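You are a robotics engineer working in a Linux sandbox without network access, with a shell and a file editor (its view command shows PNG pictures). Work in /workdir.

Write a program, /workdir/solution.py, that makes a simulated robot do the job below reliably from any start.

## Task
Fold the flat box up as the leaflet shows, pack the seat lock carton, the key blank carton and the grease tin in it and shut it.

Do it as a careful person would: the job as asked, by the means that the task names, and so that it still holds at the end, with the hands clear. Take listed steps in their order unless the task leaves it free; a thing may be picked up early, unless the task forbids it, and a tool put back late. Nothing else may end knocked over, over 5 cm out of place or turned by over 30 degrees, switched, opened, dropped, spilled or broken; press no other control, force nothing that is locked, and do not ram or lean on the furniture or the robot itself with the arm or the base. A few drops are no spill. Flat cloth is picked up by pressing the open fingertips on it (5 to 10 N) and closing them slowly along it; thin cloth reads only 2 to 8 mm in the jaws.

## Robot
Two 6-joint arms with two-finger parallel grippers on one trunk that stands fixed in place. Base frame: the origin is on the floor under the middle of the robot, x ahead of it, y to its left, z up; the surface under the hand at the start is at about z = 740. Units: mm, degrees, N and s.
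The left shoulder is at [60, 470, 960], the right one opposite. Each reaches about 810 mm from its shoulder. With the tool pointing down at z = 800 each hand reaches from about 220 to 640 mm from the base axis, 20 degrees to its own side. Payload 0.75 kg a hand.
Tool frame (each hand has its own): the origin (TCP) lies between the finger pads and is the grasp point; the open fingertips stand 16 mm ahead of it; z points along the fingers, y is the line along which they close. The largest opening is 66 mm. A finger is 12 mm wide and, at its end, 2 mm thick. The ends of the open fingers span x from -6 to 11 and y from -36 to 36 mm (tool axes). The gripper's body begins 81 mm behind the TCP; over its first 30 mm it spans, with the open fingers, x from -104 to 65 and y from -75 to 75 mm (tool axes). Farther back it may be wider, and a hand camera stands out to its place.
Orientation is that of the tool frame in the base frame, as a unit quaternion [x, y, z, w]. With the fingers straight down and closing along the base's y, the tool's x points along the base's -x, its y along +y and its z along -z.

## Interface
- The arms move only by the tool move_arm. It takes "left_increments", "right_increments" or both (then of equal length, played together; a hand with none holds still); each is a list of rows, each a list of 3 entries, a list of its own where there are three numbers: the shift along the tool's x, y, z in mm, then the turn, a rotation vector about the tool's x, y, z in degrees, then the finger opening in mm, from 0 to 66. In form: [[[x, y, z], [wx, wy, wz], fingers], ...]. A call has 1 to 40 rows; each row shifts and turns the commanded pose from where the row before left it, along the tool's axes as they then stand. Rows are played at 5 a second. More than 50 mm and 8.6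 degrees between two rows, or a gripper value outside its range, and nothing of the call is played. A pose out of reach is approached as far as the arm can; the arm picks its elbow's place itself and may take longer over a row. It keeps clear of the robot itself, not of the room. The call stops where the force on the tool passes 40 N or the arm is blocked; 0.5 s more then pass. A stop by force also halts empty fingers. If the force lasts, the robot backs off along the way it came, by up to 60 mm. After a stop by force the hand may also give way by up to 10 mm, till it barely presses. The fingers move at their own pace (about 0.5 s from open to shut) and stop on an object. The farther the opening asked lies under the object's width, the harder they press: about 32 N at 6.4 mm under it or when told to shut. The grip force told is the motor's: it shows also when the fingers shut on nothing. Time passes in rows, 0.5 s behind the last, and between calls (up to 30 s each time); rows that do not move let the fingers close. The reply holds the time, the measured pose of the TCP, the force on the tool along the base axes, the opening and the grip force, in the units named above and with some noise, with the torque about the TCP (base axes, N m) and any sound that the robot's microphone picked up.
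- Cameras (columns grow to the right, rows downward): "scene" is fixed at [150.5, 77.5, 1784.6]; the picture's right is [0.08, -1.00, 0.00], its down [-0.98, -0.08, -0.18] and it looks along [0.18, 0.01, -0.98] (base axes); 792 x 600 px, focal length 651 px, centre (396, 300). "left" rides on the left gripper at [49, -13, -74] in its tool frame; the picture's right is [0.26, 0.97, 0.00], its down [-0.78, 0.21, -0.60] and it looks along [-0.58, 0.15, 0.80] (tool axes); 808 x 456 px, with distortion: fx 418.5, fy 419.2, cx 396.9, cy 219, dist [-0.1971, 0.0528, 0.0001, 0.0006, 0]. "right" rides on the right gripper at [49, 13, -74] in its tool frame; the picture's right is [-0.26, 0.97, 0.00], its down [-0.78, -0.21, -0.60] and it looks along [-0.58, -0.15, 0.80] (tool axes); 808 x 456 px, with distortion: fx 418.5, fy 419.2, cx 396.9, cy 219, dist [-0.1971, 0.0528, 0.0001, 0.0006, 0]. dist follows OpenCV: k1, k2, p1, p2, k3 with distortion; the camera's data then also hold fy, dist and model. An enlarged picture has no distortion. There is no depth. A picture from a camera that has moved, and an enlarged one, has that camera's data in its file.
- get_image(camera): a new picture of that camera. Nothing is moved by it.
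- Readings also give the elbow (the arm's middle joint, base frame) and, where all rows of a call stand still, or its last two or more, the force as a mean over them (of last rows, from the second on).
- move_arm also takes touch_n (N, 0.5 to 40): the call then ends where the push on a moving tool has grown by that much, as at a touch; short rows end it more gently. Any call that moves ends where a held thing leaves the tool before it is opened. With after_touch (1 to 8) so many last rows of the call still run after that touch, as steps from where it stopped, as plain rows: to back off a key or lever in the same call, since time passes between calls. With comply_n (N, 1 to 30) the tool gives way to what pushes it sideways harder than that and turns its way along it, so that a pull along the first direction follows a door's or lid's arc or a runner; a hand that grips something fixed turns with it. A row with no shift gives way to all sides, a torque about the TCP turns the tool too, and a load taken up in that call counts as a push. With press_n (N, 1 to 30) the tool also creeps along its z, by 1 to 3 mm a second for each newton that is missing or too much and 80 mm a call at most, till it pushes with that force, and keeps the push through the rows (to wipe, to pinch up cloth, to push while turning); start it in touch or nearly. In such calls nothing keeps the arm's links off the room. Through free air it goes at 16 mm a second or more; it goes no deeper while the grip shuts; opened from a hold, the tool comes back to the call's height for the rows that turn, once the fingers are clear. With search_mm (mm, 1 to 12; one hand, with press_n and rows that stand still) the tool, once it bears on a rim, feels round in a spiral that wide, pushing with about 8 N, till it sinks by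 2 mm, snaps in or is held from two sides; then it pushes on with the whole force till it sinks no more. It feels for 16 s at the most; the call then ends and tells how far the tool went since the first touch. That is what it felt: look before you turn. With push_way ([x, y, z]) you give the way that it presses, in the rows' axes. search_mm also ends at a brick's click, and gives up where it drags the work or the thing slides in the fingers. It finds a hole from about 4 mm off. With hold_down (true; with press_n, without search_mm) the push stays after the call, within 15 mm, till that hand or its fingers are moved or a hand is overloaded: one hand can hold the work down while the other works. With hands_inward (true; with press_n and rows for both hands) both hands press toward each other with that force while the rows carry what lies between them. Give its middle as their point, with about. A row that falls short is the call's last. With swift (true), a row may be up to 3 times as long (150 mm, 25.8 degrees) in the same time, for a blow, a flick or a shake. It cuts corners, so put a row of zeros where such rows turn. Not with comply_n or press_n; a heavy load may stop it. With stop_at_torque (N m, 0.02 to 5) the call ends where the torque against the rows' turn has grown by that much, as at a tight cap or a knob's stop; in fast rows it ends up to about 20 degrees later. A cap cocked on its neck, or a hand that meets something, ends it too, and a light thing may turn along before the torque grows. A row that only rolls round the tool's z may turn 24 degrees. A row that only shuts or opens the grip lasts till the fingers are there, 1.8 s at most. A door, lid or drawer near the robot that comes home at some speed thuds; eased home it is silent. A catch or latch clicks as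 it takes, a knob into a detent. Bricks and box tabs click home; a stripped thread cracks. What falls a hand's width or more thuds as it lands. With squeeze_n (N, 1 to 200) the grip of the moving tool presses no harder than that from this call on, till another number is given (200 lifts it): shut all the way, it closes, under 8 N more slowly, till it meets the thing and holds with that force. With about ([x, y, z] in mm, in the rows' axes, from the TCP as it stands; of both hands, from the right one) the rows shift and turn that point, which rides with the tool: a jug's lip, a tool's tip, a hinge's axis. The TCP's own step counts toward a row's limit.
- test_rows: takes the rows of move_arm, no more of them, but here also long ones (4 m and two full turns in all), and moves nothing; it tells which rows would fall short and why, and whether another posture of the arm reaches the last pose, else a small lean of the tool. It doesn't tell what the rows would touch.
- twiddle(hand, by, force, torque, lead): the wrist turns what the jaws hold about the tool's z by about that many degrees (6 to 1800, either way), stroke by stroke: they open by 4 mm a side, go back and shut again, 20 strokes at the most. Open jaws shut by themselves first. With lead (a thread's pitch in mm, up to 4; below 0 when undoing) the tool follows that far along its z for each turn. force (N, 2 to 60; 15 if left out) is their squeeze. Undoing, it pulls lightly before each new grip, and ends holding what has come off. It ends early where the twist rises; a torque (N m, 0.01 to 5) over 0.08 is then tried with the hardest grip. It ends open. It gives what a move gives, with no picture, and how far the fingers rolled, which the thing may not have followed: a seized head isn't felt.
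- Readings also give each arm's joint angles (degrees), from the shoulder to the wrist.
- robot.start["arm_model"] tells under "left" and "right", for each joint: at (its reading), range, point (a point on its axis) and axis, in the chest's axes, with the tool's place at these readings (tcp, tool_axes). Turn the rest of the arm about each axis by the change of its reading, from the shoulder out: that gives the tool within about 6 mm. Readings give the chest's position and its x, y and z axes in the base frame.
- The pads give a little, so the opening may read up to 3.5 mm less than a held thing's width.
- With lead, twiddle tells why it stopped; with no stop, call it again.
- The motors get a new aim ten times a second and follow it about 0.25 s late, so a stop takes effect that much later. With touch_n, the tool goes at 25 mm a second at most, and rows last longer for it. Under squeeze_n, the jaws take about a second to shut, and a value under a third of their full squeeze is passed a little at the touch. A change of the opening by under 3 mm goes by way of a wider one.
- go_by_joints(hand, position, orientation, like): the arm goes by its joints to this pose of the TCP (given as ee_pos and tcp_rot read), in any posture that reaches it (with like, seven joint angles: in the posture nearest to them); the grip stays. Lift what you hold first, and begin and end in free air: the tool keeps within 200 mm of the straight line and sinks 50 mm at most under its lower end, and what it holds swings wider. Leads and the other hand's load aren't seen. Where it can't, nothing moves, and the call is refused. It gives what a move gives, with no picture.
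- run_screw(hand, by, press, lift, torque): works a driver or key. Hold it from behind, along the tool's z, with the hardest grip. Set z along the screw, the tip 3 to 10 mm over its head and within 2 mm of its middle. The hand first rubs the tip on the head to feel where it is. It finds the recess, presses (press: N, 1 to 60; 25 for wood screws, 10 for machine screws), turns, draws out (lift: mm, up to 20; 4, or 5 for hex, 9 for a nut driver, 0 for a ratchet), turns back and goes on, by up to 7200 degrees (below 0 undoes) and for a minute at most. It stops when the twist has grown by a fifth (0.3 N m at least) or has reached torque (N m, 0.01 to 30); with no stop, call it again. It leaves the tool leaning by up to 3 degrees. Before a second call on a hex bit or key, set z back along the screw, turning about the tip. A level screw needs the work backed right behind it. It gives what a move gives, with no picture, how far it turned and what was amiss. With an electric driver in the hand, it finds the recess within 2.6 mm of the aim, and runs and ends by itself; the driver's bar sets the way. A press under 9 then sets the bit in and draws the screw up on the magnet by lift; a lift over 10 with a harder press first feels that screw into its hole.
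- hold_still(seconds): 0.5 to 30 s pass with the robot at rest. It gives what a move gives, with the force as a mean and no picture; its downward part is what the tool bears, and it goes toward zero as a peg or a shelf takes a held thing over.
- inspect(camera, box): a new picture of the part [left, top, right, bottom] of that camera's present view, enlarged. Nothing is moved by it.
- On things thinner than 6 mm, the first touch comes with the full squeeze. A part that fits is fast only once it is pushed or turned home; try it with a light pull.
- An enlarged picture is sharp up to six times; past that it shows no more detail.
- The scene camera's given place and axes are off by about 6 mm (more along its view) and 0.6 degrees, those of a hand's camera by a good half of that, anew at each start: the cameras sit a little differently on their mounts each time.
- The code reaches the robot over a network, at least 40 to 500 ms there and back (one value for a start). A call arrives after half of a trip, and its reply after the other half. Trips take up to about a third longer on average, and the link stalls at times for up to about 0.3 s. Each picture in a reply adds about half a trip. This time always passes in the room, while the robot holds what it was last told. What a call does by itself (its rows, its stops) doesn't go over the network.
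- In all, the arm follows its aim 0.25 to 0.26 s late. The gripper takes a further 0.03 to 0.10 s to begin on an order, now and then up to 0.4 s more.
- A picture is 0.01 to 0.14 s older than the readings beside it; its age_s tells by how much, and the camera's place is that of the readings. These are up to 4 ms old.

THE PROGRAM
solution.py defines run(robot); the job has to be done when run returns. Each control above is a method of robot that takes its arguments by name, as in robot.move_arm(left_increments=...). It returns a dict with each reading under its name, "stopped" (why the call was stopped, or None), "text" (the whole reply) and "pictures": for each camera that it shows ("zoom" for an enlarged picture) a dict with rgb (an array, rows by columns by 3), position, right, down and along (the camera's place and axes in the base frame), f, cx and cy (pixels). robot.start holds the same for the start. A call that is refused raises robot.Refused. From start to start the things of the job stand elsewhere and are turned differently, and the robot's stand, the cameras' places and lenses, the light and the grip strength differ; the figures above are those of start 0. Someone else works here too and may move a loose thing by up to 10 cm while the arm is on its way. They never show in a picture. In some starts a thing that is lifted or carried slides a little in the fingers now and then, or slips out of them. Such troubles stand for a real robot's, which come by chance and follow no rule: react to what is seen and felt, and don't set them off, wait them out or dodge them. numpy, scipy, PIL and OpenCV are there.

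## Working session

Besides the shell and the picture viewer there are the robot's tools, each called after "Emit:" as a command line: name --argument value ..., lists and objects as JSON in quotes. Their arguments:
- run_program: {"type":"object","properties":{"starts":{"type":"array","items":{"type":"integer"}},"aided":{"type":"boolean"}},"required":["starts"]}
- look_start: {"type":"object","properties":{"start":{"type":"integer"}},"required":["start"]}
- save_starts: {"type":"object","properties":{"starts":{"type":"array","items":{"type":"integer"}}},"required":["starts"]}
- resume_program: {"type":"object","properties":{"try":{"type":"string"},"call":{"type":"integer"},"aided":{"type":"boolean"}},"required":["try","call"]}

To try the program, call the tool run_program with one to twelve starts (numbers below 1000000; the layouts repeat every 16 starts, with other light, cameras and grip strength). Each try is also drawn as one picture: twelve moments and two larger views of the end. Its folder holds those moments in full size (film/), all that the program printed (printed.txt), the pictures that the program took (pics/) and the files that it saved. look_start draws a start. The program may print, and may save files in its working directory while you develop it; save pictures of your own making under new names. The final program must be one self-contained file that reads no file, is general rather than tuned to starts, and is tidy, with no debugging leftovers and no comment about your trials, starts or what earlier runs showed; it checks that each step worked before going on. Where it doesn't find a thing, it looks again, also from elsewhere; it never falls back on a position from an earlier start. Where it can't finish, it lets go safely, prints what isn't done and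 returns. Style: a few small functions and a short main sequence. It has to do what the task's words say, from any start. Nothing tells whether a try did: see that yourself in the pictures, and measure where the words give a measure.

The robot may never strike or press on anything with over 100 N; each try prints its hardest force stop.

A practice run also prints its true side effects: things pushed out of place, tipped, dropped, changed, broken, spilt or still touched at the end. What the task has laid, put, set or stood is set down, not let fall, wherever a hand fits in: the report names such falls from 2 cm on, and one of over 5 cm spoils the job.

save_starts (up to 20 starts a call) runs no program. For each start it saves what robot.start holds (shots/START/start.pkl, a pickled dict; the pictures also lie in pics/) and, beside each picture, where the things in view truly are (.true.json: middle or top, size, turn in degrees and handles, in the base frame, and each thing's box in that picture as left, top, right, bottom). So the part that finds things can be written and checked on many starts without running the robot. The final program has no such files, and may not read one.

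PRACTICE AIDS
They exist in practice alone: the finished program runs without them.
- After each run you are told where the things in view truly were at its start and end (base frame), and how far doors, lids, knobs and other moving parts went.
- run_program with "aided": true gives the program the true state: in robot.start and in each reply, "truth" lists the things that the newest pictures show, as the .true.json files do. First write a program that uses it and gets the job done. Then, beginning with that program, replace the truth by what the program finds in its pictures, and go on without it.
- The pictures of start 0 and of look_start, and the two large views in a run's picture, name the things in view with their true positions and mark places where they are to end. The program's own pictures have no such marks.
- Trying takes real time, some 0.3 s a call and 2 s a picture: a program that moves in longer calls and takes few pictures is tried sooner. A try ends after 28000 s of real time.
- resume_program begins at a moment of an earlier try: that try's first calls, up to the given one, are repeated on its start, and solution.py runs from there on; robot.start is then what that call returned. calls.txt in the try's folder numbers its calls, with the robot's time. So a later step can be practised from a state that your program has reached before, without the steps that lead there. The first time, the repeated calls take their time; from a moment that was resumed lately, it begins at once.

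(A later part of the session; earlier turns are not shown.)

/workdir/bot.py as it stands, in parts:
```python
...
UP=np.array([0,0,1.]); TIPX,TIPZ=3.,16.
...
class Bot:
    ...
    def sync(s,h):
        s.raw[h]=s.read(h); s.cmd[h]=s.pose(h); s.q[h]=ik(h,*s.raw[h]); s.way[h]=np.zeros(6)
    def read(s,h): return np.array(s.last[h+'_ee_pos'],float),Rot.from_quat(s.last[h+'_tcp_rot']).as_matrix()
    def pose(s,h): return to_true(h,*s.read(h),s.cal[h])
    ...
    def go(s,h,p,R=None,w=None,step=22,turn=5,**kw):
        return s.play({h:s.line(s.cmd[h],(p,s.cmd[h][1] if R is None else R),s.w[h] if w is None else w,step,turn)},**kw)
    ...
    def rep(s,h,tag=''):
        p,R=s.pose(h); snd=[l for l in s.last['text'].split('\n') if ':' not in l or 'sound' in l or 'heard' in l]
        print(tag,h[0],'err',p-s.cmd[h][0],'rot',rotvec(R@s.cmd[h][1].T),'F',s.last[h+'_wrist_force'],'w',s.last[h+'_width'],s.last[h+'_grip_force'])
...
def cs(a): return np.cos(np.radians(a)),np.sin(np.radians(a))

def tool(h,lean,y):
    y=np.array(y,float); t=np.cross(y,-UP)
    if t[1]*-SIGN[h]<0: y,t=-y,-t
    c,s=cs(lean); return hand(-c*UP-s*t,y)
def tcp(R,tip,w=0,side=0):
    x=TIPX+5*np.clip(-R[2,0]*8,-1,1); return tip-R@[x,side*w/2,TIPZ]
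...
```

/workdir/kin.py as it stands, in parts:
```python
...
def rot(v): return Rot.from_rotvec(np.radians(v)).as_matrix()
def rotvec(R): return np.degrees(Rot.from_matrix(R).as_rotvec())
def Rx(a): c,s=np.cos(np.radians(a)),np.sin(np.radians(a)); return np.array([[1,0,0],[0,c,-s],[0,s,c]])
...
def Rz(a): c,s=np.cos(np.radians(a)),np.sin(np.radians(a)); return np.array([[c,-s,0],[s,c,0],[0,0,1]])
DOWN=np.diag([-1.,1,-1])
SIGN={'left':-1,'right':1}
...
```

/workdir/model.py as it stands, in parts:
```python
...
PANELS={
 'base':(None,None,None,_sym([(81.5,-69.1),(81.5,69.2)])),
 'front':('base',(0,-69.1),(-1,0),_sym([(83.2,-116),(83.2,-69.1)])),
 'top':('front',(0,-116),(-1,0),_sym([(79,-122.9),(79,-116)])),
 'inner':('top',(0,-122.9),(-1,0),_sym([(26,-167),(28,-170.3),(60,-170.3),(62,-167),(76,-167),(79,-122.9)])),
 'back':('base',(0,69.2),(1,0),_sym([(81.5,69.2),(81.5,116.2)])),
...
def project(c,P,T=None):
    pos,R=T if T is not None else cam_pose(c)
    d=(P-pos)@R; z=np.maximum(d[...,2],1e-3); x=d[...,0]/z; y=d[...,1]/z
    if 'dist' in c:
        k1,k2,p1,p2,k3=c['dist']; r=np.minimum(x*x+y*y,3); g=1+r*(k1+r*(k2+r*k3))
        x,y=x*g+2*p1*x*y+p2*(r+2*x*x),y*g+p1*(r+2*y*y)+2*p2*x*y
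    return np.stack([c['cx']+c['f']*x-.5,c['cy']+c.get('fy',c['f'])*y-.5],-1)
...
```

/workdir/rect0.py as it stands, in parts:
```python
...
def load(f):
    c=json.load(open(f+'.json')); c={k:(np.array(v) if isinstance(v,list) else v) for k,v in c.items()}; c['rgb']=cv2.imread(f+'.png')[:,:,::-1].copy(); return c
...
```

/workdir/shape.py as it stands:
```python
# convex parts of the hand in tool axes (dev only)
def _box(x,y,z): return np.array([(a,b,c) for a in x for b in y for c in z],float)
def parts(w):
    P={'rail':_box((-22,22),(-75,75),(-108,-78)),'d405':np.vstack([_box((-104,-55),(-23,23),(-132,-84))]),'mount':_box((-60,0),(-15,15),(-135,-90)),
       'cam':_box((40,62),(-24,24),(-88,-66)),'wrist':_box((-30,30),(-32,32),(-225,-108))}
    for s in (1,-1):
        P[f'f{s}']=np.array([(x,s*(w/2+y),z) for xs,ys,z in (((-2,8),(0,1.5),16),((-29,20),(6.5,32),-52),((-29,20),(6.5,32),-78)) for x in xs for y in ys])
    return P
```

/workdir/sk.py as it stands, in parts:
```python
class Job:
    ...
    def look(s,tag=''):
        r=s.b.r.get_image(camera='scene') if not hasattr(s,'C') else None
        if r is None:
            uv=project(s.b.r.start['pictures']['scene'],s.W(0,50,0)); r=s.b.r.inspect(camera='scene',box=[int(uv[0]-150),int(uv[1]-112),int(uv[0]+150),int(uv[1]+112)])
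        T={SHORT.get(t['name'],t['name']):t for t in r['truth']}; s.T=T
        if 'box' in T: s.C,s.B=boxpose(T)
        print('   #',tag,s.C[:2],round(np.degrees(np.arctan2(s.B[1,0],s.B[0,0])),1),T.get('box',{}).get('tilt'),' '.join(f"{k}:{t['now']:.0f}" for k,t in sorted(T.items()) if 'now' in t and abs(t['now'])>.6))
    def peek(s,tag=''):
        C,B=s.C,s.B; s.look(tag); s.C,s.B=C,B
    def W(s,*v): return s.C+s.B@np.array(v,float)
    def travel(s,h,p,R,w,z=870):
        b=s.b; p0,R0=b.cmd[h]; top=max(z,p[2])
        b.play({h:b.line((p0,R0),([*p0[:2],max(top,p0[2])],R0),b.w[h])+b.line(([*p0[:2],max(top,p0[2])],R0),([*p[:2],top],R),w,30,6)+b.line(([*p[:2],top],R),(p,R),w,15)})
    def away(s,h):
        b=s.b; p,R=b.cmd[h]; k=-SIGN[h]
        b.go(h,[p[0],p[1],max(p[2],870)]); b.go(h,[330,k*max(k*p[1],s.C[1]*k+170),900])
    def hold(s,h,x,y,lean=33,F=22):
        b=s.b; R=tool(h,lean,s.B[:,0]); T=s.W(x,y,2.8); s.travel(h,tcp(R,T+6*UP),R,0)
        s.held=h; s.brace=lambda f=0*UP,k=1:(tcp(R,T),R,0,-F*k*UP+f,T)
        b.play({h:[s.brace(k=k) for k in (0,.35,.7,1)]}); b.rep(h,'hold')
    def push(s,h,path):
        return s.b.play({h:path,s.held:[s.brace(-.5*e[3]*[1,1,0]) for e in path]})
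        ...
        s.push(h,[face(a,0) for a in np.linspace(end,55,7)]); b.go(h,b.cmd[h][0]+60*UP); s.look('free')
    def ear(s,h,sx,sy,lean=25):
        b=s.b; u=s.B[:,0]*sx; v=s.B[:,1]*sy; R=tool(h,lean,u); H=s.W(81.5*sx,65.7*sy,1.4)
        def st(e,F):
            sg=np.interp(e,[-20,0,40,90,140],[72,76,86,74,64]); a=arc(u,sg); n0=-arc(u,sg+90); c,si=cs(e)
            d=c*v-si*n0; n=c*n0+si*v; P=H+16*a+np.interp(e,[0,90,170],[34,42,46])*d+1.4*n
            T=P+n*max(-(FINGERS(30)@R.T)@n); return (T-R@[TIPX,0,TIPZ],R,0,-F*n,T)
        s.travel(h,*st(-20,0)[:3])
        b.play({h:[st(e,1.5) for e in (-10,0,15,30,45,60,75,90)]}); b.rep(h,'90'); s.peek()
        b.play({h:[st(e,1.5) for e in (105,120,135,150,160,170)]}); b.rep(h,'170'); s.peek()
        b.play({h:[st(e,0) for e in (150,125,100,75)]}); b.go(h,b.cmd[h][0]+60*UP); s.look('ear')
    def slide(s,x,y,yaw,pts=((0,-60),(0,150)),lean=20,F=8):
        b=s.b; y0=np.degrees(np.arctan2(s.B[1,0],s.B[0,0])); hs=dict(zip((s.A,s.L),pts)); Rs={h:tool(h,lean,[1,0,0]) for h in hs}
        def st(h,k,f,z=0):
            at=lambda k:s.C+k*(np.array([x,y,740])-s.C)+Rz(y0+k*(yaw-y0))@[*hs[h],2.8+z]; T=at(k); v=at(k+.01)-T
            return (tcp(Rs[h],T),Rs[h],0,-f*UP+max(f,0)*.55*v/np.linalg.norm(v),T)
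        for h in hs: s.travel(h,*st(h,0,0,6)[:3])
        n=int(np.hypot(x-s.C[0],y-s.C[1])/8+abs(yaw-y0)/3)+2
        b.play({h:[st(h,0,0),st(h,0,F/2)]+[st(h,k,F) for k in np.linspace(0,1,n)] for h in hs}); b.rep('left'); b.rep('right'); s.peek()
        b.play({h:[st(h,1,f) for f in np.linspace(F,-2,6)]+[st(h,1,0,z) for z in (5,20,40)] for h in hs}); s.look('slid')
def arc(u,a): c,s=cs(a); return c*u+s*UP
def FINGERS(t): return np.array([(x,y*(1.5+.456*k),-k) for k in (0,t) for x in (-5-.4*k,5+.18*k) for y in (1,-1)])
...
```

View /workdir/start0/pics/000_scene.png

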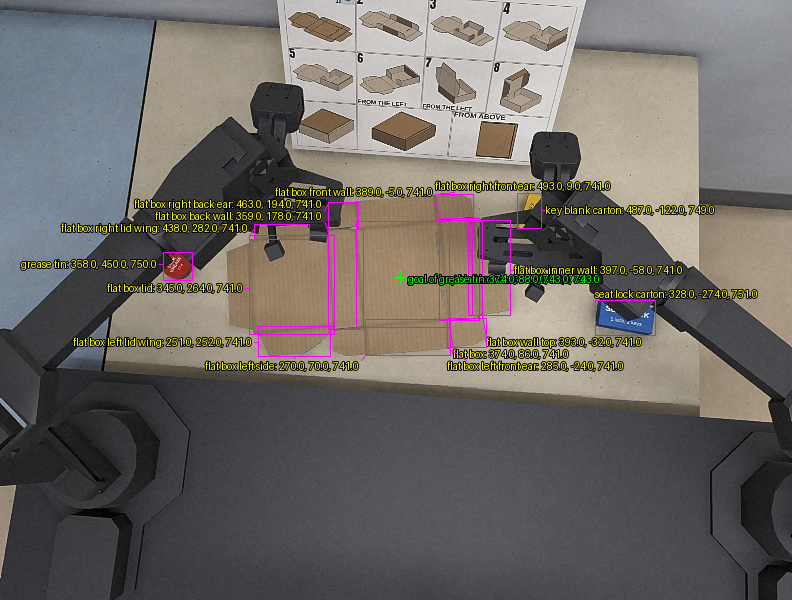

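```bash
cd /workdir; cat shots/0/pics/*scene*.true.json | python3 -c "
import json,sys
d=json.load(sys.stdin)
for t in (d if isinstance(d,list) else d.values()): print(t)
" | cut -c1-520; cat runs/023_start0/calls.txt | tail -32 | cut -c1-150; cat mont.py
```

```text
0.0
[{'name': 'flat box', 'centre': [374.0, 86.0, 741.0], 'size': [163.0, 138.0, 3.0], 'yaw': 9.0, 'tilt': 0, 'foot_top_z': [740.0, 743.0], 'box': [356, 221, 449, 327]}, {'name': 'seat lock carton', 'centre': [328.0, -274.0, 751.0], 'size': [85.0, 42.0, 22.0], 'yaw': -96.0, 'tilt': 0, 'foot_top_z': [740.0, 762.0], 'box': [595, 300, 655, 335]}, {'name': 'flat box inside', 'top': [374.0, 88.0, 743.0], 'size': [136.0, 101.0], 'yaw': 9.0}, {'name': 'key blank carton', 'centre': [487.0, -122.0, 749.0], 'size': [62.0, 34.0, 
32 59.4 s move_arm
33 59.5 s inspect
34 61.2 s move_arm
35 61.3 s inspect
36 63.3 s move_arm
37 65.5 s move_arm
38 65.6 s inspect
39 67.7 s move_arm
40 67.8 s inspect
41 69.9 s move_arm
42 71.1 s move_arm
43 71.2 s inspect
44 73.1 s move_arm
45 75.5 s move_arm
46 78.5 s move_arm
47 79.9 s move_arm
48 83.7 s move_arm
49 85.9 s move_arm
50 86.0 s inspect
51 87.9 s move_arm
52 88.0 s inspect
53 89.5 s move_arm
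54 90.7 s move_arm
55 90.8 s inspect
56 94.7 s move_arm
57 96.9 s move_arm
58 97.0 s inspect
59 98.9 s move_arm
60 99.0 s inspect
61 100.5 s move_arm
62 101.7 s move_arm
63 101.8 s inspect
import sys
from PIL import Image
def mont(files,out,cols=2,scale=1.0):
    ims=[Image.open(f).convert('RGB') for f in files]
    w=int(max(i.width for i in ims)*scale);h=int(max(i.height for i in ims)*scale)
    W=Image.new('RGB',(w*cols,h*((len(ims)+cols-1)//cols)))
    for k,i in enumerate(ims): W.paste(i.resize((int(i.width*scale),int(i.height*scale)),Image.LANCZOS),((k%cols)*w,(k//cols)*h))
    W.save(out)
if __name__=='__main__': mont(sys.argv[3:],'/workdir/pics/m.png',int(sys.argv[1]),float(sys.argv[2]))
```

View /workdir/runs/023_start0/pics/080_zoom.png

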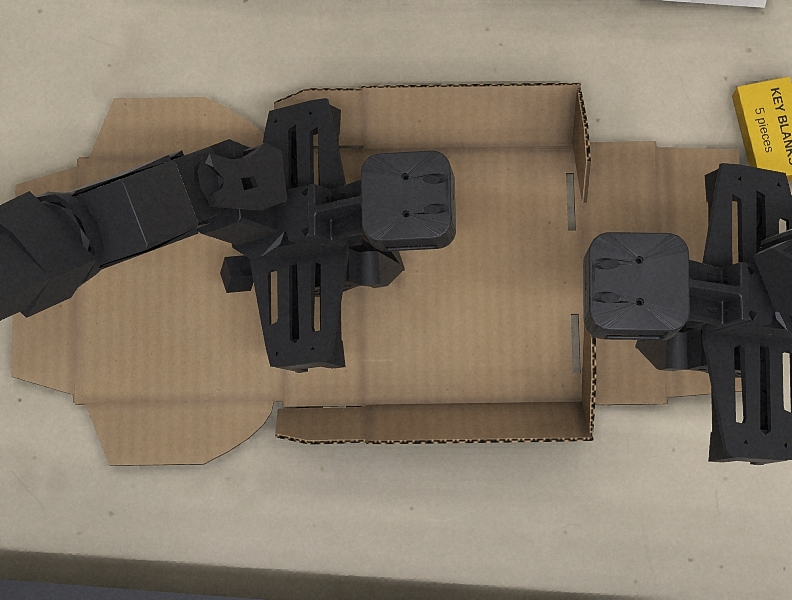

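```bash
cd /workdir; python3 -c "
import json,glob
d=json.load(open(glob.glob('shots/0/pics/*scene*.true.json')[0]))
for k,v in d.items():
    if isinstance(v,list):
        for t in v: print(t)
    else: print(k,v)
" | cut -c1-330; ls pics
```

```text
time_s 0.0
{'name': 'flat box', 'centre': [374.0, 86.0, 741.0], 'size': [163.0, 138.0, 3.0], 'yaw': 9.0, 'tilt': 0, 'foot_top_z': [740.0, 743.0], 'box': [356, 221, 449, 327]}
{'name': 'seat lock carton', 'centre': [328.0, -274.0, 751.0], 'size': [85.0, 42.0, 22.0], 'yaw': -96.0, 'tilt': 0, 'foot_top_z': [740.0, 762.0], 'box': [595, 300, 655, 335]}
{'name': 'flat box inside', 'top': [374.0, 88.0, 743.0], 'size': [136.0, 101.0], 'yaw': 9.0}
{'name': 'key blank carton', 'centre': [487.0, -122.0, 749.0], 'size': [62.0, 34.0, 18.0], 'yaw': 166.0, 'tilt': 0, 'foot_top_z': [740.0, 758.0], 'box': [517, 193, 541, 228]}
{'name': 'grease tin', 'centre': [358.0, 450.0, 750.0], 'size': [44.0, 44.0, 20.0], 'yaw': -23.0, 'tilt': 0, 'foot_top_z': [740.0, 760.0], 'box': [163, 252, 192, 280]}
{'name': 'flat box inner wall', 'centre': [397.0, -58.0, 741.0], 'handles': [[400.0, -73.0, 741.0]], 'moves': 'turns', 'axis': [-0.99, -0.16, 0.0], 'pivot': [394.0, -35.0, 741.0], 'now': 0.0, 'shut_open': [90.0, 0.0], 'box': [472, 220, 510, 315]}
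{'name': 'flat box wall top', 'centre': [393.0, -32.0, 741.0], 'moves': 'turns', 'axis': [-0.99, -0.16, 0.0], 'pivot': [392.0, -28.0, 741.0], 'now': -0.0, 'shut_open': [90.0, 0.0], 'box': [468, 221, 482, 315]}
{'name': 'flat box left front ear', 'centre': [285.0, -24.0, 741.0], 'handles': [[298.0, -45.0, 741.0]], 'moves': 'turns', 'axis': [-0.99, -0.16, 0.0], 'pivot': [280.0, 5.0, 741.0], 'now': -0.0, 'shut_open': [90.0, 0.0], 'box': [447, 318, 486, 347]}
{'name': 'flat box front wall', 'centre': [389.0, -5.0, 741.0], 'moves': 'turns', 'axis': [-0.99, -0.16, 0.0], 'pivot': [385.0, 18.0, 741.0], 'now': -0.0, 'shut_open': [90.0, 0.0], 'box': [439, 218, 479, 320]}
{'name': 'flat box lid', 'centre': [345.0, 264.0, 741.0], 'moves': 'turns', 'axis': [0.99, 0.16, 0.0], 'pivot': [355.0, 201.0, 741.0], 'now': 0.0, 'shut_open': [90.0, 0.0], 'box': [249, 235, 334, 334]}
{'name': 'flat box back wall', 'centre': [359.0, 178.0, 741.0], 'moves': 'turns', 'axis': [0.99, 0.16, 0.0], 'pivot': [363.0, 155.0, 741.0], 'now': -0.0, 'shut_open': [90.0, 0.0], 'box': [328, 229, 363, 329]}
{'name': 'flat box left side', 'centre': [270.0, 70.0, 741.0], 'moves': 'turns', 'axis': [-0.16, 0.99, 0.0], 'pivot': [293.0, 73.0, 741.0], 'now': -0.0, 'shut_open': [90.0, 0.0], 'box': [365, 319, 450, 355]}
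{'name': 'flat box right front ear', 'centre': [493.0, 9.0, 741.0], 'handles': [[492.0, -14.0, 741.0]], 'moves': 'turns', 'axis': [-0.99, -0.16, 0.0], 'pivot': [489.0, 38.0, 741.0], 'now': -0.0, 'shut_open': [90.0, 0.0], 'box': [435, 194, 473, 220]}
{'name': 'flat box right lid wing', 'centre': [438.0, 282.0, 741.0], 'handles': [[449.0, 295.0, 741.0]], 'moves': 'turns', 'axis': [0.16, -0.99, 0.0], 'pivot': [421.0, 277.0, 741.0], 'now': 0.0, 'shut_open': [90.0, 0.0], 'box': [254, 224, 309, 239]}
{'name': 'flat box left lid wing', 'centre': [251.0, 252.0, 741.0], 'handles': [[236.0, 261.0, 741.0]], 'moves': 'turns', 'axis': [-0.16, 0.99, 0.0], 'pivot': [269.0, 252.0, 741.0], 'now': 0.0, 'shut_open': [90.0, 0.0], 'box': [258, 326, 330, 356]}
{'name': 'flat box right back ear', 'centre': [463.0, 194.0, 741.0], 'handles': [[455.0, 213.0, 741.0]], 'moves': 'turns', 'axis': [0.99, 0.16, 0.0], 'pivot': [468.0, 168.0, 741.0], 'now': 0.0, 'shut_open': [90.0, 0.0], 'box': [328, 202, 358, 229]}
all0.png
all1.png
lay.png
leaf.png
m.png
rect_raw.png
```

View /workdir/pics/leaf.png

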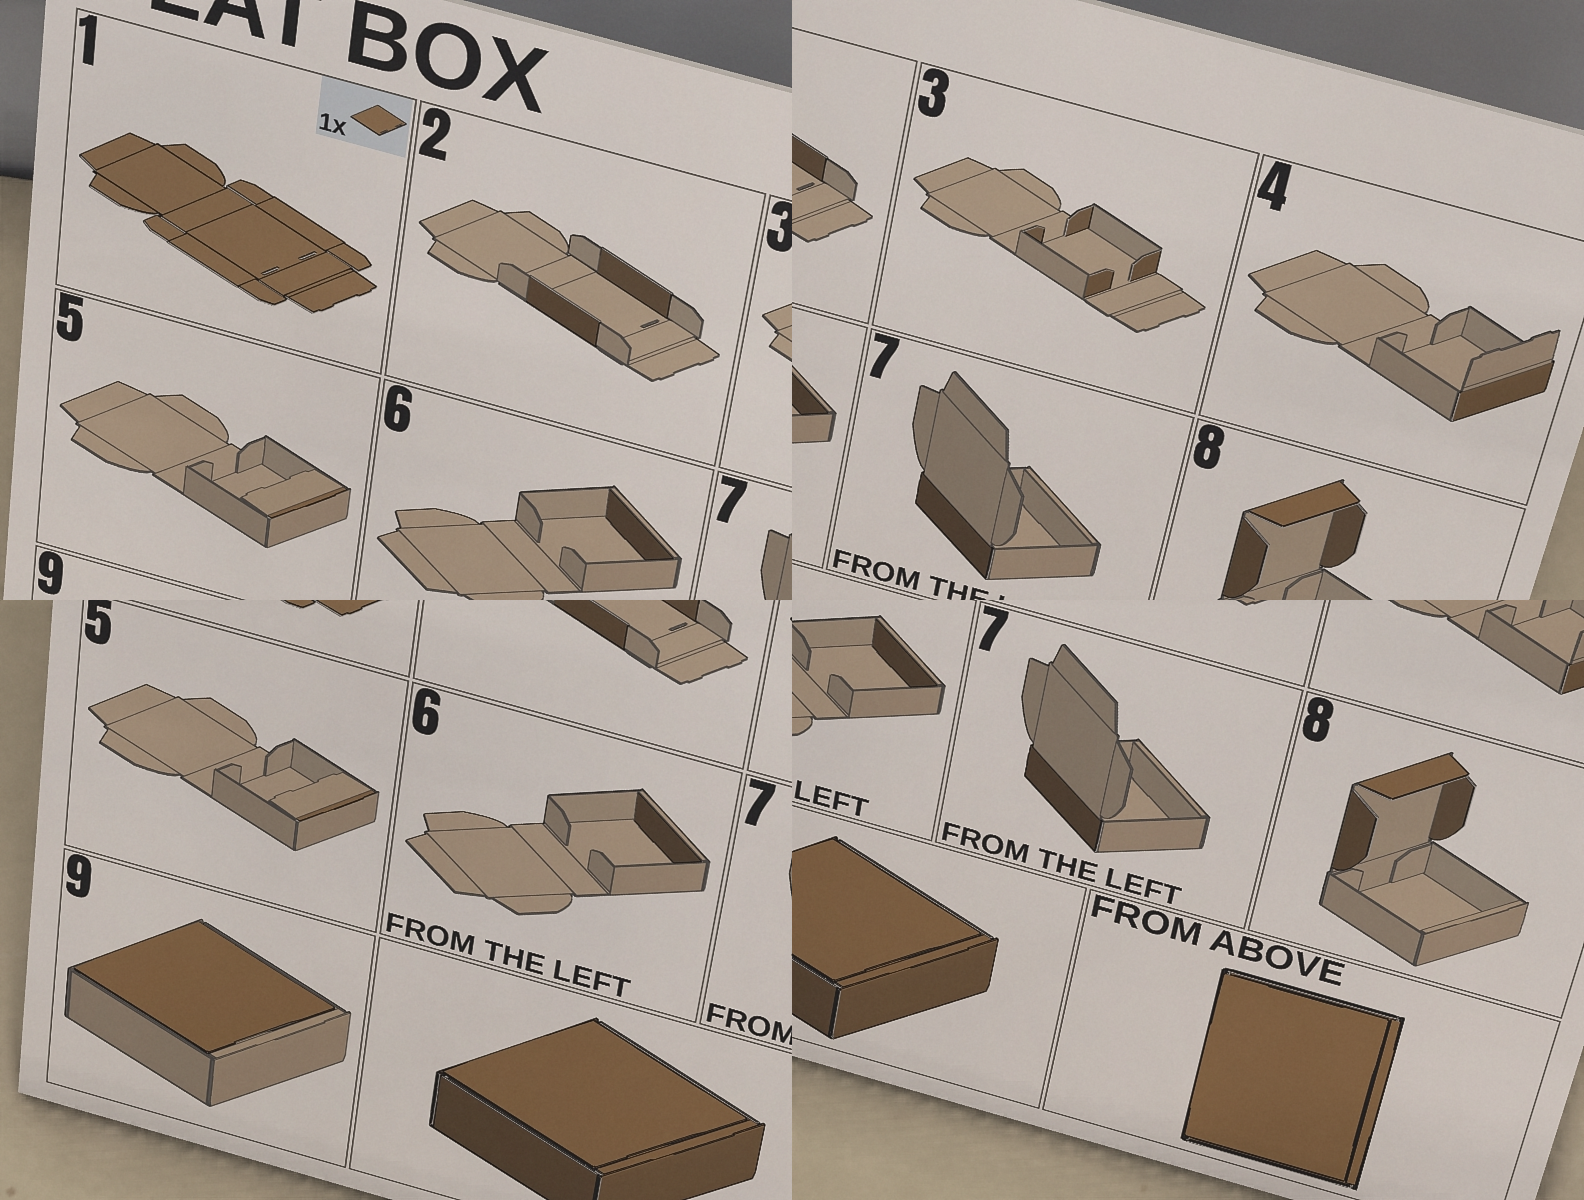

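```bash
cd /workdir; cat > col.py <<'E'
# dev: clearance between convex parts
exec(open('shape.py').read())
_k=np.arange(700)+.5; _z=1-2*_k/700; _a=np.pi*(1+5**.5)*_k
DIRS=np.stack([np.sqrt(1-_z*_z)*np.cos(_a),np.sqrt(1-_z*_z)*np.sin(_a),_z],1)
def sep(A,B,extra=None):
    D=DIRS if extra is None else np.vstack([DIRS,extra,-extra]); s=(B@D.T).min(0)-(A@D.T).max(0); return s.max()
def world(p,R,w): return {k:v@R.T+p for k,v in parts(w).items()}
def handsep(a,b):
    A=world(*a[:3]);B=world(*b[:3]); ex=np.vstack([a[1].T,b[1].T]); return min((sep(x,y,ex),i,j) for i,x in A.items() for j,y in B.items())
def panel_frames(ang):
    T={'base':(np.eye(3),np.zeros(3))}
    for k,(par,pt,ax,_) in PANELS.items():
        if par:
            R=rot(np.r_[ax,0]*ang.get(k,0)); p=np.r_[pt,1.4]; T[k]=T[par][0]@R,T[par][0]@(p-R@p)+T[par][1]
    return T
def panels(ang,C=np.zeros(3),B=np.eye(3)):
    return {k:(np.array([(x,y,z) for x,y in PANELS[k][3] for z in (0,2.8)])@R.T+t)@B.T+C for k,(R,t) in panel_frames(ang).items()}
def cardsep(a,ang,skip=(),C=np.zeros(3),B=np.eye(3)):
    A=world(*a[:3]); F=panel_frames(ang); return min((sep(x,y,np.vstack([a[1].T,(B@F[j][0]).T])),i,j) for i,x in A.items() for j,y in panels(ang,C,B).items() if j not in skip)
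E
cat > t1.py <<'E'
for f in ('kin','model','cal','bot','col'): exec(open(f+'.py').read())
ang={'side+':70,'side-':70,'fear+':90,'fear-':90,'bear+':90,'bear-':90}
def work(psi,lean,X):
    R=Rx(lean)@DOWN; r=36
    I=np.array([X,-62+r*np.sin(np.radians(psi))+2,48+r*np.cos(np.radians(psi))+2]); w=max(I[1]+72,0)
    return tcp(R,I,w,1),R,w
for name,R0 in (('yX',Rz(90)@DOWN),('yX2',Rz(-90)@DOWN),('yY',DOWN),('yY2',Rz(180)@DOWN)):
  for lean in (20,30,40):
    out=[]
    for Y in (-5,10,25,45):
        R=Rx(-lean)@R0; H=(tcp(R,np.array([0,Y,2.8])),R,0)
        out.append('Y%d card %.0f hands %s'%(Y,cardsep(H,ang,('base',))[0],[round(min(handsep(H,work(p,l,0))[0] for p in (60,90,120,150))) for l in (0,10,20)]))
    print(name,(R@[1,0,0]).round(1),lean,' | '.join(out))
E
python3 t1.py
```

```text
yX [-0.  -0.9  0.3] 20 Y-5 card 23 hands [-19, -28, -21] | Y10 card 13 hands [-24, -15, -6] | Y25 card 11 hands [-10, -1, 9] | Y45 card 12 hands [-1, 17, 29]
yX [-0.  -0.9  0.5] 30 Y-5 card 12 hands [-23, -13, -4] | Y10 card 8 hands [-12, 1, 11] | Y25 card 9 hands [-3, 16, 26] | Y45 card 11 hands [14, 34, 46]
yX [-0.  -0.8  0.6] 40 Y-5 card 5 hands [-11, 4, 14] | Y10 card 5 hands [1, 19, 29] | Y25 card 9 hands [12, 32, 44] | Y45 card 7 hands [31, 49, 64]
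yX2 [-0.   0.9 -0.3] 20 Y-5 card 21 hands [-38, -40, -42] | Y10 card 23 hands [-38, -41, -42] | Y25 card 14 hands [-38, -42, -32] | Y45 card 14 hands [-37, -32, -13]
yX2 [-0.   0.9 -0.5] 30 Y-5 card 17 hands [-42, -42, -34] | Y10 card 14 hands [-42, -38, -22] | Y25 card 11 hands [-42, -27, -8] | Y45 card 13 hands [-26, -7, 11]
yX2 [-0.   0.8 -0.6] 40 Y-5 card 9 hands [-42, -28, -11] | Y10 card 8 hands [-34, -16, 0] | Y25 card 9 hands [-23, -5, 12] | Y45 card 11 hands [-4, 13, 31]
yY [-1.  0.  0.] 20 Y-5 card 19 hands [-42, -39, -27] | Y10 card 11 hands [-34, -26, -12] | Y25 card 11 hands [-31, -13, 2] | Y45 card 12 hands [-14, 5, 22]
yY [-1.  0.  0.] 30 Y-5 card 9 hands [-35, -20, -6] | Y10 card 7 hands [-26, -7, 8] | Y25 card 8 hands [-13, 6, 23] | Y45 card 9 hands [4, 23, 41]
yY [-1.  0.  0.] 40 Y-5 card -5 hands [-20, -3, 14] | Y10 card 4 hands [-7, 11, 28] | Y25 card 7 hands [5, 23, 41] | Y45 card 4 hands [23, 41, 60]
yY2 [ 1. -0.  0.] 20 Y-5 card 19 hands [-36, -36, -27] | Y10 card 11 hands [-34, -26, -12] | Y25 card 12 hands [-31, -13, 3] | Y45 card 14 hands [-14, 5, 22]
yY2 [ 1. -0.  0.] 30 Y-5 card 9 hands [-35, -20, -6] | Y10 card 8 hands [-26, -7, 8] | Y25 card 9 hands [-13, 6, 23] | Y45 card 9 hands [4, 23, 41]
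yY2 [ 1. -0.  0.] 40 Y-5 card -5 hands [-20, -3, 14] | Y10 card 4 hands [-7, 11, 28] | Y25 card 8 hands [5, 23, 41] | Y45 card 4 hands [23, 41, 60]
```

```bash
cd /workdir; python3 - <<'E'
s=open('sk.py').read()
s=s.replace("""        if r is None:
            uv=project(s.b.r.start['pictures']['scene'],s.W(0,50,0))""","""        if r is not None: s.cam=r['pictures']['scene']
        if r is None:
            uv=project(s.cam,s.W(0,50,0))""")
i=s.index("    def ear("); j=s.index("    def slide(")
s=s[:i]+'''    def ear(s,h,sx,sy,lean=25,end=140):
        b=s.b; u=s.B[:,0]*sx; v=s.B[:,1]*sy; R=tool(h,lean,u); H=s.W(81.5*sx,65.7*sy,1.4)
        def st(e,F):
            sg=np.interp(e,[-20,0,40,90,140],[70,72,82,76,72]); a=arc(u,sg); n0=-arc(u,sg+90); c,si=cs(e)
            d=c*v-si*n0; n=c*n0+si*v; P=H+16*a+np.interp(e,[0,90,170],[36,42,46])*d+1.4*n
            T=P+n*max(-(FINGERS(30)@R.T)@n); return (T-R@[TIPX,0,TIPZ],R,0,-F*n,T)
        s.travel(h,*st(-20,0)[:3])
        s.push(h,[st(e,1.2) for e in (-10,0,15,30,45,60,75,90)]); b.rep(h,'90'); s.peek()
        s.push(h,[st(e,1.2) for e in np.linspace(100,end,4)]); b.rep(h,'end'); s.peek()
        s.push(h,[st(e,0) for e in np.linspace(end,55,5)]); b.go(h,b.cmd[h][0]+60*UP); s.look('ear')
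'''+s[j:]
open('sk.py','w').write(s)
s=open('bot.py').read()
s=s.replace("    def read(s,h):","""    def resync(s,h):
        p,R=s.read(h); s.last=s.r.go_by_joints(hand=h,position=p.tolist(),orientation=Rot.from_matrix(R).as_quat().tolist())
        s.sync(h); print('resync',h,s.raw[h][0]-p,rotvec(s.raw[h][1]@R.T),s.last['clock']); s.raw[h]=p,R
    def read(s,h):""")
open('bot.py','w').write(s)
E
cat > e13.py <<'E'
def run(robot):
    j=Job(robot); b=j.b
    for h in SIGN: b.resync(h)
    j.away('right'); j.hold('left',0,40); j.look()
    for sx in (1,-1): j.ear('right',sx,-1)
    j.away('left'); j.hold('right',0,-40); j.look()
    for sx in (1,-1): j.ear('left',sx,1)
    j.away('right'); j.hold('left',0,35,F=25); j.look()
E
./mk sk.py e13.py
```

```text
(no output)
```

Emit:
resume_program --try "023_start0" --call 46 --aided true

```text
start 0: the program ran to its end; ended at 148 s after 50 calls; force stops 2, the hardest at 40 N; side effects: spares box is still touched; picture: runs/024_start0/film.png
truly, at the start (base frame, mm): flat box middle [374.0, 86.0, 741.0], turned 9.0 degrees; seat lock carton middle [328.0, -274.0, 751.0], turned -96.0 degrees; flat box inside top [374.0, 88.0, 743.0], turned 9.0 degrees; key blank carton middle [487.0, -122.0, 749.0], turned 166.0 degrees; grease tin middle [358.0, 450.0, 750.0], turned -23.0 degrees; flat box inner wall middle [397.0, -58.0, 741.0], turned to 0.0 degrees (shut 90.0, open 0.0); flat box wall top middle [393.0, -32.0, 741.0], turned to -0.0 degrees (shut 90.0, open 0.0); flat box left front ear middle [285.0, -24.0, 741.0], turned to -0.0 degrees (shut 90.0, open 0.0); flat box front wall middle [389.0, -5.0, 741.0], turned to -0.0 degrees (shut 90.0, open 0.0); flat box lid middle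 [345.0, 264.0, 741.0], turned to 0.0 degrees (shut 90.0, open 0.0); flat box back wall middle [359.0, 178.0, 741.0], turned to -0.0 degrees (shut 90.0, open 0.0); flat box left side middle [270.0, 70.0, 741.0], turned to -0.0 degrees (shut 90.0, open 0.0); flat box right front ear middle [493.0, 9.0, 741.0], turned to -0.0 degrees (shut 90.0, open 0.0); flat box right lid wing middle [438.0, 282.0, 741.0], turned to 0.0 degrees (shut 90.0, open 0.0); flat box left lid wing middle [251.0, 252.0, 741.0], turned to 0.0 degrees (shut 90.0, open 0.0); flat box right back ear middle [463.0, 194.0, 741.0], turned to 0.0 degrees (shut 90.0, open 0.0)
truly, at the end (base frame, mm): flat box middle [373.0, 27.0, 741.0], turned 3.0 degrees; seat lock carton middle [328.0, -274.0, 751.0], turned -96.0 degrees; flat box inside top [373.0, 28.0, 743.0], turned 3.0 degrees; key blank carton middle [493.0, -146.0, 749.0], turned -158.0 degrees; grease tin middle [358.0, 450.0, 750.0], turned -23.0 degrees; flat box back wall middle [368.0, 119.0, 741.0], turned to 0.1 degrees (shut 90.0, open 0.0); flat box left back ear middle [299.0, 99.0, 773.0], turned to 67.0 degrees (shut 90.0, open 0.0); flat box right back ear middle [438.0, 104.0, 773.0], turned to 70.1 degrees (shut 90.0, open 0.0); flat box left side middle [281.0, 22.0, 763.0], turned to 63.4 degrees (shut 90.0, open 0.0); flat box right side middle [464.0, 31.0, 763.0], turned to 65.2 degrees (shut 90.0, open 0.0); flat box lid middle [364.0, 207.0, 742.0], turned to -0.0 degrees (shut 90.0, open 0.0); flat box left front ear middle [309.0, -52.0, 775.0], turned to 70.2 degrees (shut 90.0, open 0.0); flat box right front ear middle [442.0, -45.0, 774.0], turned to 71.7 degrees (shut 90.0, open 0.0); flat box front wall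 middle [377.0, -66.0, 742.0], turned to 0.3 degrees (shut 90.0, open 0.0); flat box left lid wing middle [270.0, 205.0, 742.0], turned to 1.0 degrees (shut 90.0, open 0.0); flat box right lid wing middle [459.0, 214.0, 742.0], turned to 0.4 degrees (shut 90.0, open 0.0)
truly, parts that move: flat box inner wall turns from 90 (shut) to 0 (open) degrees: 0 at the start, 0 to 0.1 on the way, 0.1 at the end; flat box wall top turns from 90 (shut) to 0 (open) degrees: -0 at the start, -0 to 0.1 on the way, 0.1 at the end; flat box left front ear turns from 90 (shut) to 0 (open) degrees: -0 at the start, -3.7 to 138.2 on the way, 70.2 at the end; flat box front wall turns from 90 (shut) to 0 (open) degrees: -0 at the start, -0 to 0.5 on the way, 0.3 at the end; flat box lid turns from 90 (shut) to 0 (open) degrees: 0 at the start, -0.2 to 0.1 on the way, -0 at the end; flat box back wall turns from 90 (shut) to 0 (open) degrees: -0 at the start, -0.1 to 0.2 on the way, 0.1 at the end; flat box left side turns from 90 (shut) to 0 (open) degrees: -0 at the start, -0 to 136.8 on the way, 63.4 at the end; flat box right front ear turns from 90 (shut) to 0 (open) degrees: -0 at the start, -1.7 to 141.1 on the way, 71.7 at the end
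hand): the force on the tool passed its limit at 40 N (the readings are from after the stop); the commanded pose is now the measured one
hold l err [0. 0. 0.] rot [0. 0. 0.] F [-1.6, 0.2, 1.0] w 14.1 0.1
   #  [378.4  26.9] 3.6 0 bear+:-1 bear-:-1 fear-:-1 side+:70 side-:70 wing-:1
  NOTE stopped in row 16 (right hand): the force on the tool passed its limit at 40 N (the readings are from after the stop); the commanded pose is now the measured one
90 r err [-0.4  0.9  2. ] rot [ 0.1 -0.5  0.2] F [-9.5, -8.4, 2.6] w 0.0 0.0
   #  [376.7  26.9] 2.9 0 bear+:-1 bear-:-1 fear+:92 fear-:-1 side+:71 side-:70
end r err [ 3.2 -1.1  1.4] rot [-0.  -0.8 -0.3] F [-10.5, -10.6, 2.7] w 0.0 0.1
   #  [376.7  26.9] 2.9 0 bear+:-1 bear-:-1 fear+:141 fear-:-1 side+:64 side-:70
   # ear [376.7  26.9] 2.9 0 bear+:-1 bear-:-1 fear+:72 side+:64 side-:70 wing-:1
90 r err [1.9 0.5 0.3] rot [-0.  -0.8 -0.2] F [-6.5, -7.7, 2.5] w 0.0 0.1
   #  [377.   26.9] 3.0 0 bear+:-1 bear-:-1 fear+:72 fear-:91 side+:64 side-:72
end r err [0.7 1.5 0.1] rot [ 0.2 -0.9  0.1] F [-4.2, -5.5, 3.5] w 0.0 0.0
   #  [377.   26.9] 3.0 0 bear+:-1 bear-:-1 fear+:72 fear-:138 side+:64 side-:66
   # ear [377.   26.9] 3.0 0 bear+:-1 bear-:-1 fear+:72 fear-:70 side+:64 side-:66
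hold r err [ 2.2 -0.   0.3] rot [-0.3 -0.7 -0.1] F [-2.6, -2.3, 28.8] w 0.0 0.0
   #  [375.3  29.9] 3.0 0 bear+:-1 bear-:-1 fear+:72 fear-:70 side+:64 side-:66
90 l err [-1.3  0.2  1.5] rot [ 0.  -0.2  0.2] F [-7.8, 6.2, 2.3] w 0.0 0.0
   #  [375.7  29.9] 2.9 0 bear+:92 fear+:72 fear-:70 side+:71 side-:66
end l err [ 1.1  3.6 -0.1] rot [ 0.  -0.1 -0. ] F [-8.2, 8.0, 2.7] w 0.0 0.1
   #  [375.7  30.1] 2.9 0 bear+:137 fear+:72 fear-:70 side+:65 side-:66
   # ear [375.7  30.2] 3.0 0 bear+:70 fear+:72 fear-:70 side+:65 side-:66
  NOTE left hand out of reach, approached as far as the arm can: row 16 (row 16: the arm would meet the robot's body; short by 5.0 mm and 0.0 degrees)
90 l err [-1.5  4.1 17.1] rot [0.1 0.2 0.4] F [-5.6, 6.6, 1.6] w 0.0 0.1
   #  [375.7  30.3] 3.0 0 bear+:70 bear-:87 fear+:72 fear-:70 side+:65 side-:73
end l err [-2.8  3.3 16.1] rot [0.6 0.2 0.1] F [-5.4, 7.7, 3.5] w 0.0 0.0
   #  [375.6  30.4] 3.1 0 bear+:70 bear-:132 fear+:72 fear-:70 side+:65 side-:63 wing-:1
   # ear [375.6  30.8] 3.1 0 bear+:70 bear-:67 fear+:72 fear-:70 side+:65 side-:63 wing-:1
hold l err [-6.6  9.8  0.7] rot [ 1.8  0.8 -0.1] F [2.8, -4.8, 15.8] w 0.0 0.0
   #  [372.7  26.8] 2.6 0 bear+:70 bear-:67 fear+:72 fear-:70 side+:65 side-:63 wing-:1
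```

```bash
cd /workdir; head -12 runs/024_start0/printed.txt | cut -c1-260; cat runs/024_start0/calls.txt | sed -n '44,75p' | tr '\n' ';'
```

```text
   # start [376.5  32.9] 3.4 0 bear+:-1 bear-:-1 fear-:-1 side+:70 side-:70 wing-:1
resync left [-0.3  0.5 -2.2] [0.3 0.2 0.2] 79.5
resync right [-0.7 -0.6 -2.4] [-0.1  0.2  0.1] 80.3
  NOTE stopped in row 4 (left hand): the force on the tool passed its limit at 40 N (the readings are from after the stop); the commanded pose is now the measured one
hold l err [0. 0. 0.] rot [0. 0. 0.] F [-1.6, 0.2, 1.0] w 14.1 0.1
   #  [378.4  26.9] 3.6 0 bear+:-1 bear-:-1 fear-:-1 side+:70 side-:70 wing-:1
  NOTE stopped in row 16 (right hand): the force on the tool passed its limit at 40 N (the readings are from after the stop); the commanded pose is now the measured one
90 r err [-0.4  0.9  2. ] rot [ 0.1 -0.5  0.2] F [-9.5, -8.4, 2.6] w 0.0 0.0
   #  [376.7  26.9] 2.9 0 bear+:-1 bear-:-1 fear+:92 fear-:-1 side+:71 side-:70
end r err [ 3.2 -1.1  1.4] rot [-0.  -0.8 -0.3] F [-10.5, -10.6, 2.7] w 0.0 0.1
   #  [376.7  26.9] 2.9 0 bear+:-1 bear-:-1 fear+:141 fear-:-1 side+:64 side-:70
   # ear [376.7  26.9] 2.9 0 bear+:-1 bear-:-1 fear+:72 side+:64 side-:70 wing-:1
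44 73.1 s move_arm;45 75.5 s move_arm;46 78.5 s move_arm;47 78.6 s get_image;48 79.5 s go_by_joints;49 80.3 s go_by_joints;50 81.2 s move_arm;51 82.0 s move_arm;52 85.2 s move_arm;53 87.0 s move_arm;54 87.1 s inspect;55 91.3 s move_arm;56 93.6 s move_arm;57 93.7 s inspect;58 95.2 s move_arm;59 95.3 s inspect;60 97.0 s move_arm;61 98.2 s move_arm;62 98.3 s inspect;63 102.3 s move_arm;64 104.6 s move_arm;65 104.7 s inspect;66 106.2 s move_arm;67 106.3 s inspect;68 108.0 s move_arm;69 109.2 s move_arm;70 109.3 s inspect;71 111.2 s move_arm;72 113.2 s move_arm;73 116.2 s move_arm;74 117.6 s move_arm;75 117.7 s inspect;
```

```bash
cd /workdir; cat > e14.py <<'E'
def run(robot):
    j=Job(robot); b=j.b
    def pr(t): print(t,[(b.last[h+'_width'],b.last[h+'_grip_force'],b.last[h+'_wrist_force'],(b.read(h)[0]-b.raw[h][0]).round(1).tolist()) for h in SIGN])
    pr('start')
    for h in SIGN: b.resync(h); pr('resync'); print(b.last['text'][-300:])
    for h in SIGN:
        b.last=robot.move_arm(**{h+'_increments':[[[0,0,0],[0,0,0],0.]]*3}); pr('still')
    b.go('left',b.cmd['left'][0]+50*UP); pr('up')
    b.go('left',b.cmd['left'][0]-50*UP); pr('down')
    # map the robot's body
    for h,lean in (('left',25),('left',0),('left',40),('right',25)):
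        b.go(h,[380,-200*SIGN[h],900],tool(h,lean,[1,0,0]))
        for z in (745,765,790,820):
            out=[]
            for y in (-100,0,100,200):
                y*=-SIGN[h]; p,R=b.raw[h]; p1=np.array([380,y,z+14.]); rows=[[(R.T@(p1-p)).tolist(),[0,0,0],0]]+[[(R.T@[-5,0,0]).tolist(),[0,0,0],0]]*39
                t=robot.test_rows(**{h+'_increments':rows})['text']
                if z==745 and y==0 and lean==25 and h=='left': print(t[:500])
                import re; m=re.search(r'row (\d+): ([^;]*)',t); out.append((y,380-5*(int(m[1])-1),m[2][-12:]) if m else None)
            print(h,lean,z,out)
        b.go(h,[330,-300*SIGN[h],950])
E
./mk sk.py e14.py
```

```text
(no output)
```

Emit:
resume_program --try "023_start0" --call 46 --aided true

```text
start 0: the program ran to its end; ended at 107 s after 79 calls; force stops 0; side effects: none; picture: runs/025_start0/film.png
truly, at the start (base frame, mm): flat box middle [374.0, 86.0, 741.0], turned 9.0 degrees; seat lock carton middle [328.0, -274.0, 751.0], turned -96.0 degrees; flat box inside top [374.0, 88.0, 743.0], turned 9.0 degrees; key blank carton middle [487.0, -122.0, 749.0], turned 166.0 degrees; grease tin middle [358.0, 450.0, 750.0], turned -23.0 degrees; flat box inner wall middle [397.0, -58.0, 741.0], turned to 0.0 degrees (shut 90.0, open 0.0); flat box wall top middle [393.0, -32.0, 741.0], turned to -0.0 degrees (shut 90.0, open 0.0); flat box left front ear middle [285.0, -24.0, 741.0], turned to -0.0 degrees (shut 90.0, open 0.0); flat box front wall middle [389.0, -5.0, 741.0], turned to -0.0 degrees (shut 90.0, open 0.0); flat box lid middle [345.0, 264.0, 741.0], turned to 0.0 degrees (shut 90.0, open 0.0); flat box back wall middle [359.0, 178.0, 741.0], turned to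 -0.0 degrees (shut 90.0, open 0.0); flat box left side middle [270.0, 70.0, 741.0], turned to -0.0 degrees (shut 90.0, open 0.0); flat box right front ear middle [493.0, 9.0, 741.0], turned to -0.0 degrees (shut 90.0, open 0.0); flat box right lid wing middle [438.0, 282.0, 741.0], turned to 0.0 degrees (shut 90.0, open 0.0); flat box left lid wing middle [251.0, 252.0, 741.0], turned to 0.0 degrees (shut 90.0, open 0.0); flat box right back ear middle [463.0, 194.0, 741.0], turned to 0.0 degrees (shut 90.0, open 0.0)
truly, at the end (base frame, mm): flat box middle [378.0, 31.0, 741.0], turned 3.0 degrees; seat lock carton middle [328.0, -274.0, 751.0], turned -96.0 degrees; flat box inside top [378.0, 33.0, 743.0], turned 3.0 degrees; key blank carton middle [491.0, -143.0, 749.0], turned -163.0 degrees; flat box lid flap middle [362.0, 294.0, 742.0], turned to 0.3 degrees (shut 90.0, open 0.0); flat box lid middle [367.0, 211.0, 742.0], turned to -0.1 degrees (shut 90.0, open 0.0); flat box left lid wing middle [273.0, 208.0, 742.0], turned to 1.0 degrees (shut 90.0, open 0.0); flat box right lid wing middle [462.0, 219.0, 742.0], turned to 0.4 degrees (shut 90.0, open 0.0); flat box left back ear middle [283.0, 118.0, 763.0], turned to -0.9 degrees (shut 90.0, open 0.0); flat box back wall middle [373.0, 124.0, 742.0], turned to 0.0 degrees (shut 90.0, open 0.0); flat box inner wall middle [387.0, -115.0, 742.0], turned to 0.0 degrees (shut 90.0, open 0.0); flat box right back ear middle [462.0, 128.0, 763.0], turned to -1.2 degrees (shut 90.0, open 0.0); flat box left front ear middle [294.0, -69.0, 763.0], turned to -0.8 degrees (shut 90.0, open 0.0); flat box wall top middle [385.0, -89.0, 742.0], turned to 0.0 degrees (shut 90.0, open 0.0); flat box front wall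 middle [384.0, -62.0, 742.0], turned to 0.2 degrees (shut 90.0, open 0.0); flat box left side middle [289.0, 26.0, 764.0], turned to 70.1 degrees (shut 90.0, open 0.0)
truly, parts that move: flat box inner wall turns from 90 (shut) to 0 (open) degrees: 0 at the start, 0 to 0 on the way, 0 at the end; flat box wall top turns from 90 (shut) to 0 (open) degrees: -0 at the start, -0 to -0 on the way, 0 at the end; flat box left front ear turns from 90 (shut) to 0 (open) degrees: -0 at the start, -0.8 to -0 on the way, -0.8 at the end; flat box front wall turns from 90 (shut) to 0 (open) degrees: -0 at the start, -0 to 0.2 on the way, 0.2 at the end; flat box lid turns from 90 (shut) to 0 (open) degrees: 0 at the start, -0.1 to 0 on the way, -0.1 at the end; flat box back wall turns from 90 (shut) to 0 (open) degrees: -0 at the start, -0 to 0.1 on the way, 0 at the end; flat box left side turns from 90 (shut) to 0 (open) degrees: -0 at the start, -0 to 70.2 on the way, 70.1 at the end; flat box right front ear turns from 90 (shut) to 0 (open) degrees: -0 at the start, -1.2 to -0 on the way, -1.2 at the end
), (0.0, 25.0, [-0.8, -1.0, 2.2], [-1.1, -0.9, -3.0])]
still [(0.0, 25.1, [-0.2, -0.8, 4.0], [-1.1, 1.2, -3.4]), (0.0, 25.7, [-1.3, -0.3, 1.9], [-1.1, -0.9, -3.1])]
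up [(0.0, 24.9, [-1.4, 0.4, -6.2], [-6.4, 6.1, -18.9]), (0.0, 25.3, [-1.7, -1.1, 1.9], [-1.2, -1.0, -3.3])]
down [(0.0, 25.7, [-6.2, 8.4, 12.4], [-3.5, 2.5, 0.9]), (0.0, 25.1, [-1.0, 0.1, 2.1], [-1.2, -1.0, -3.5])]
left hand would fall short: row 27, 28, 29, 30, 31, 32, 33, 34, 35, 36, 37, 38, 39, 40 (row 27: the arm would meet the robot's body; short by 5.0 mm and 0.0 degrees; no clear posture reaches the last pose from here)
left 25 745 [(-100, 250, "robot's body"), (0, 250, "robot's body"), (100, 250, "robot's body"), (200, 250, "robot's body")]
left 25 765 [(-100, 200, "robot's body"), (0, 200, "robot's body"), (100, 200, "robot's body"), (200, 200, "robot's body")]
left 25 790 [(-100, 200, "robot's body"), (0, 200, "robot's body"), (100, 200, "robot's body"), (200, 200, "robot's body")]
left 25 820 [(-100, 185, "robot's body"), None, (100, 185, "robot's body"), (200, 185, "robot's body")]
left 0 745 [(-100, 380, 'he shoulder)'), (0, 250, "robot's body"), (100, 250, "robot's body"), (200, 250, "robot's body")]
left 0 765 [(-100, 380, 'he shoulder)'), (0, 200, "robot's body"), (100, 200, "robot's body"), (200, 200, "robot's body")]
left 0 790 [(-100, 380, 'he shoulder)'), (0, 195, "robot's body"), (100, 195, "robot's body"), (200, 195, "robot's body")]
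left 0 820 [(-100, 380, 'he shoulder)'), None, None, None]
left 40 745 [(-100, 250, "robot's body"), (0, 250, "robot's body"), (100, 250, "robot's body"), (200, 250, "robot's body")]
left 40 765 [(-100, 245, "robot's body"), (0, 250, "robot's body"), (100, 245, "robot's body"), (200, 250, "robot's body")]
left 40 790 [(-100, 200, "robot's body"), (0, 200, "robot's body"), (100, 200, "robot's body"), (200, 200, "robot's body")]
left 40 820 [(-100, 185, "robot's body"), (0, 185, "robot's body"), (100, 185, "robot's body"), (200, 185, "robot's body")]
right 25 745 [(100, 245, "robot's body"), (0, 245, "robot's body"), (-100, 245, "robot's body"), (-200, 245, "robot's body")]
right 25 765 [(100, 200, "robot's body"), (0, 200, "robot's body"), (-100, 200, "robot's body"), (-200, 200, "robot's body")]
right 25 790 [(100, 200, "robot's body"), (0, 195, "robot's body"), (-100, 195, "robot's body"), (-200, 195, "robot's body")]
right 25 820 [(100, 185, "robot's body"), (0, 185, "robot's body"), (-100, 185, "robot's body"), (-200, 185, "robot's body")]
```

```bash
cd /workdir; ls runs/024_start0/film runs/024_start0/pics | tr '\n' ' '; python3 - <<'E'
import json,glob
print(open('/workdir/runs/024_start0/calls.txt').read()[:300])
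E
```

```text
runs/024_start0/film: 00_0s.png 01_11s.png 02_23s.png 03_40s.png 04_52s.png 05_63s.png 06_75s.png 07_85s.png 08_97s.png 09_116s.png 10_133s.png 11_148s.png  runs/024_start0/pics: 061_scene.json 061_scene.png 069_zoom.json 069_zoom.png 073_zoom.json 073_zoom.png 075_zoom.json 075_zoom.png 079_zoom.json 079_zoom.png 083_zoom.json 083_zoom.png 085_zoom.json 085_zoom.png 089_zoom.json 089_zoom.png 095_zoom.json 095_zoom.png 099_zoom.json 099_zoom.png 101_zoom.json 101_zoom.png 104_zoom.json 104_zoom.png 108_zoom.json 108_zoom.png 110_zoom.json 110_zoom.png 113_zoom.json 113_zoom.png 119_zoom.json 119_zoom.png 1 0.1 s get_image
2 5.4 s move_arm
3 10.6 s move_arm
4 14.1 s move_arm
5 14.2 s inspect
6 16.9 s move_arm
7 16.9 s inspect
8 18.4 s move_arm
9 19.6 s move_arm
10 22.9 s move_arm
11 24.5 s move_arm
12 28.3 s move_arm
13 30.1 s move_arm
14 31.9 s move_arm
15 32.0 s inspect
16 33.7 s move_arm
17 33.8 s
```

```bash
cd /workdir; python3 mont.py 2 0.7 runs/024_start0/film/07_85s.png runs/024_start0/pics/069_zoom.png runs/024_start0/film/08_97s.png runs/024_start0/pics/119_zoom.png
```

```text
(no output)
```

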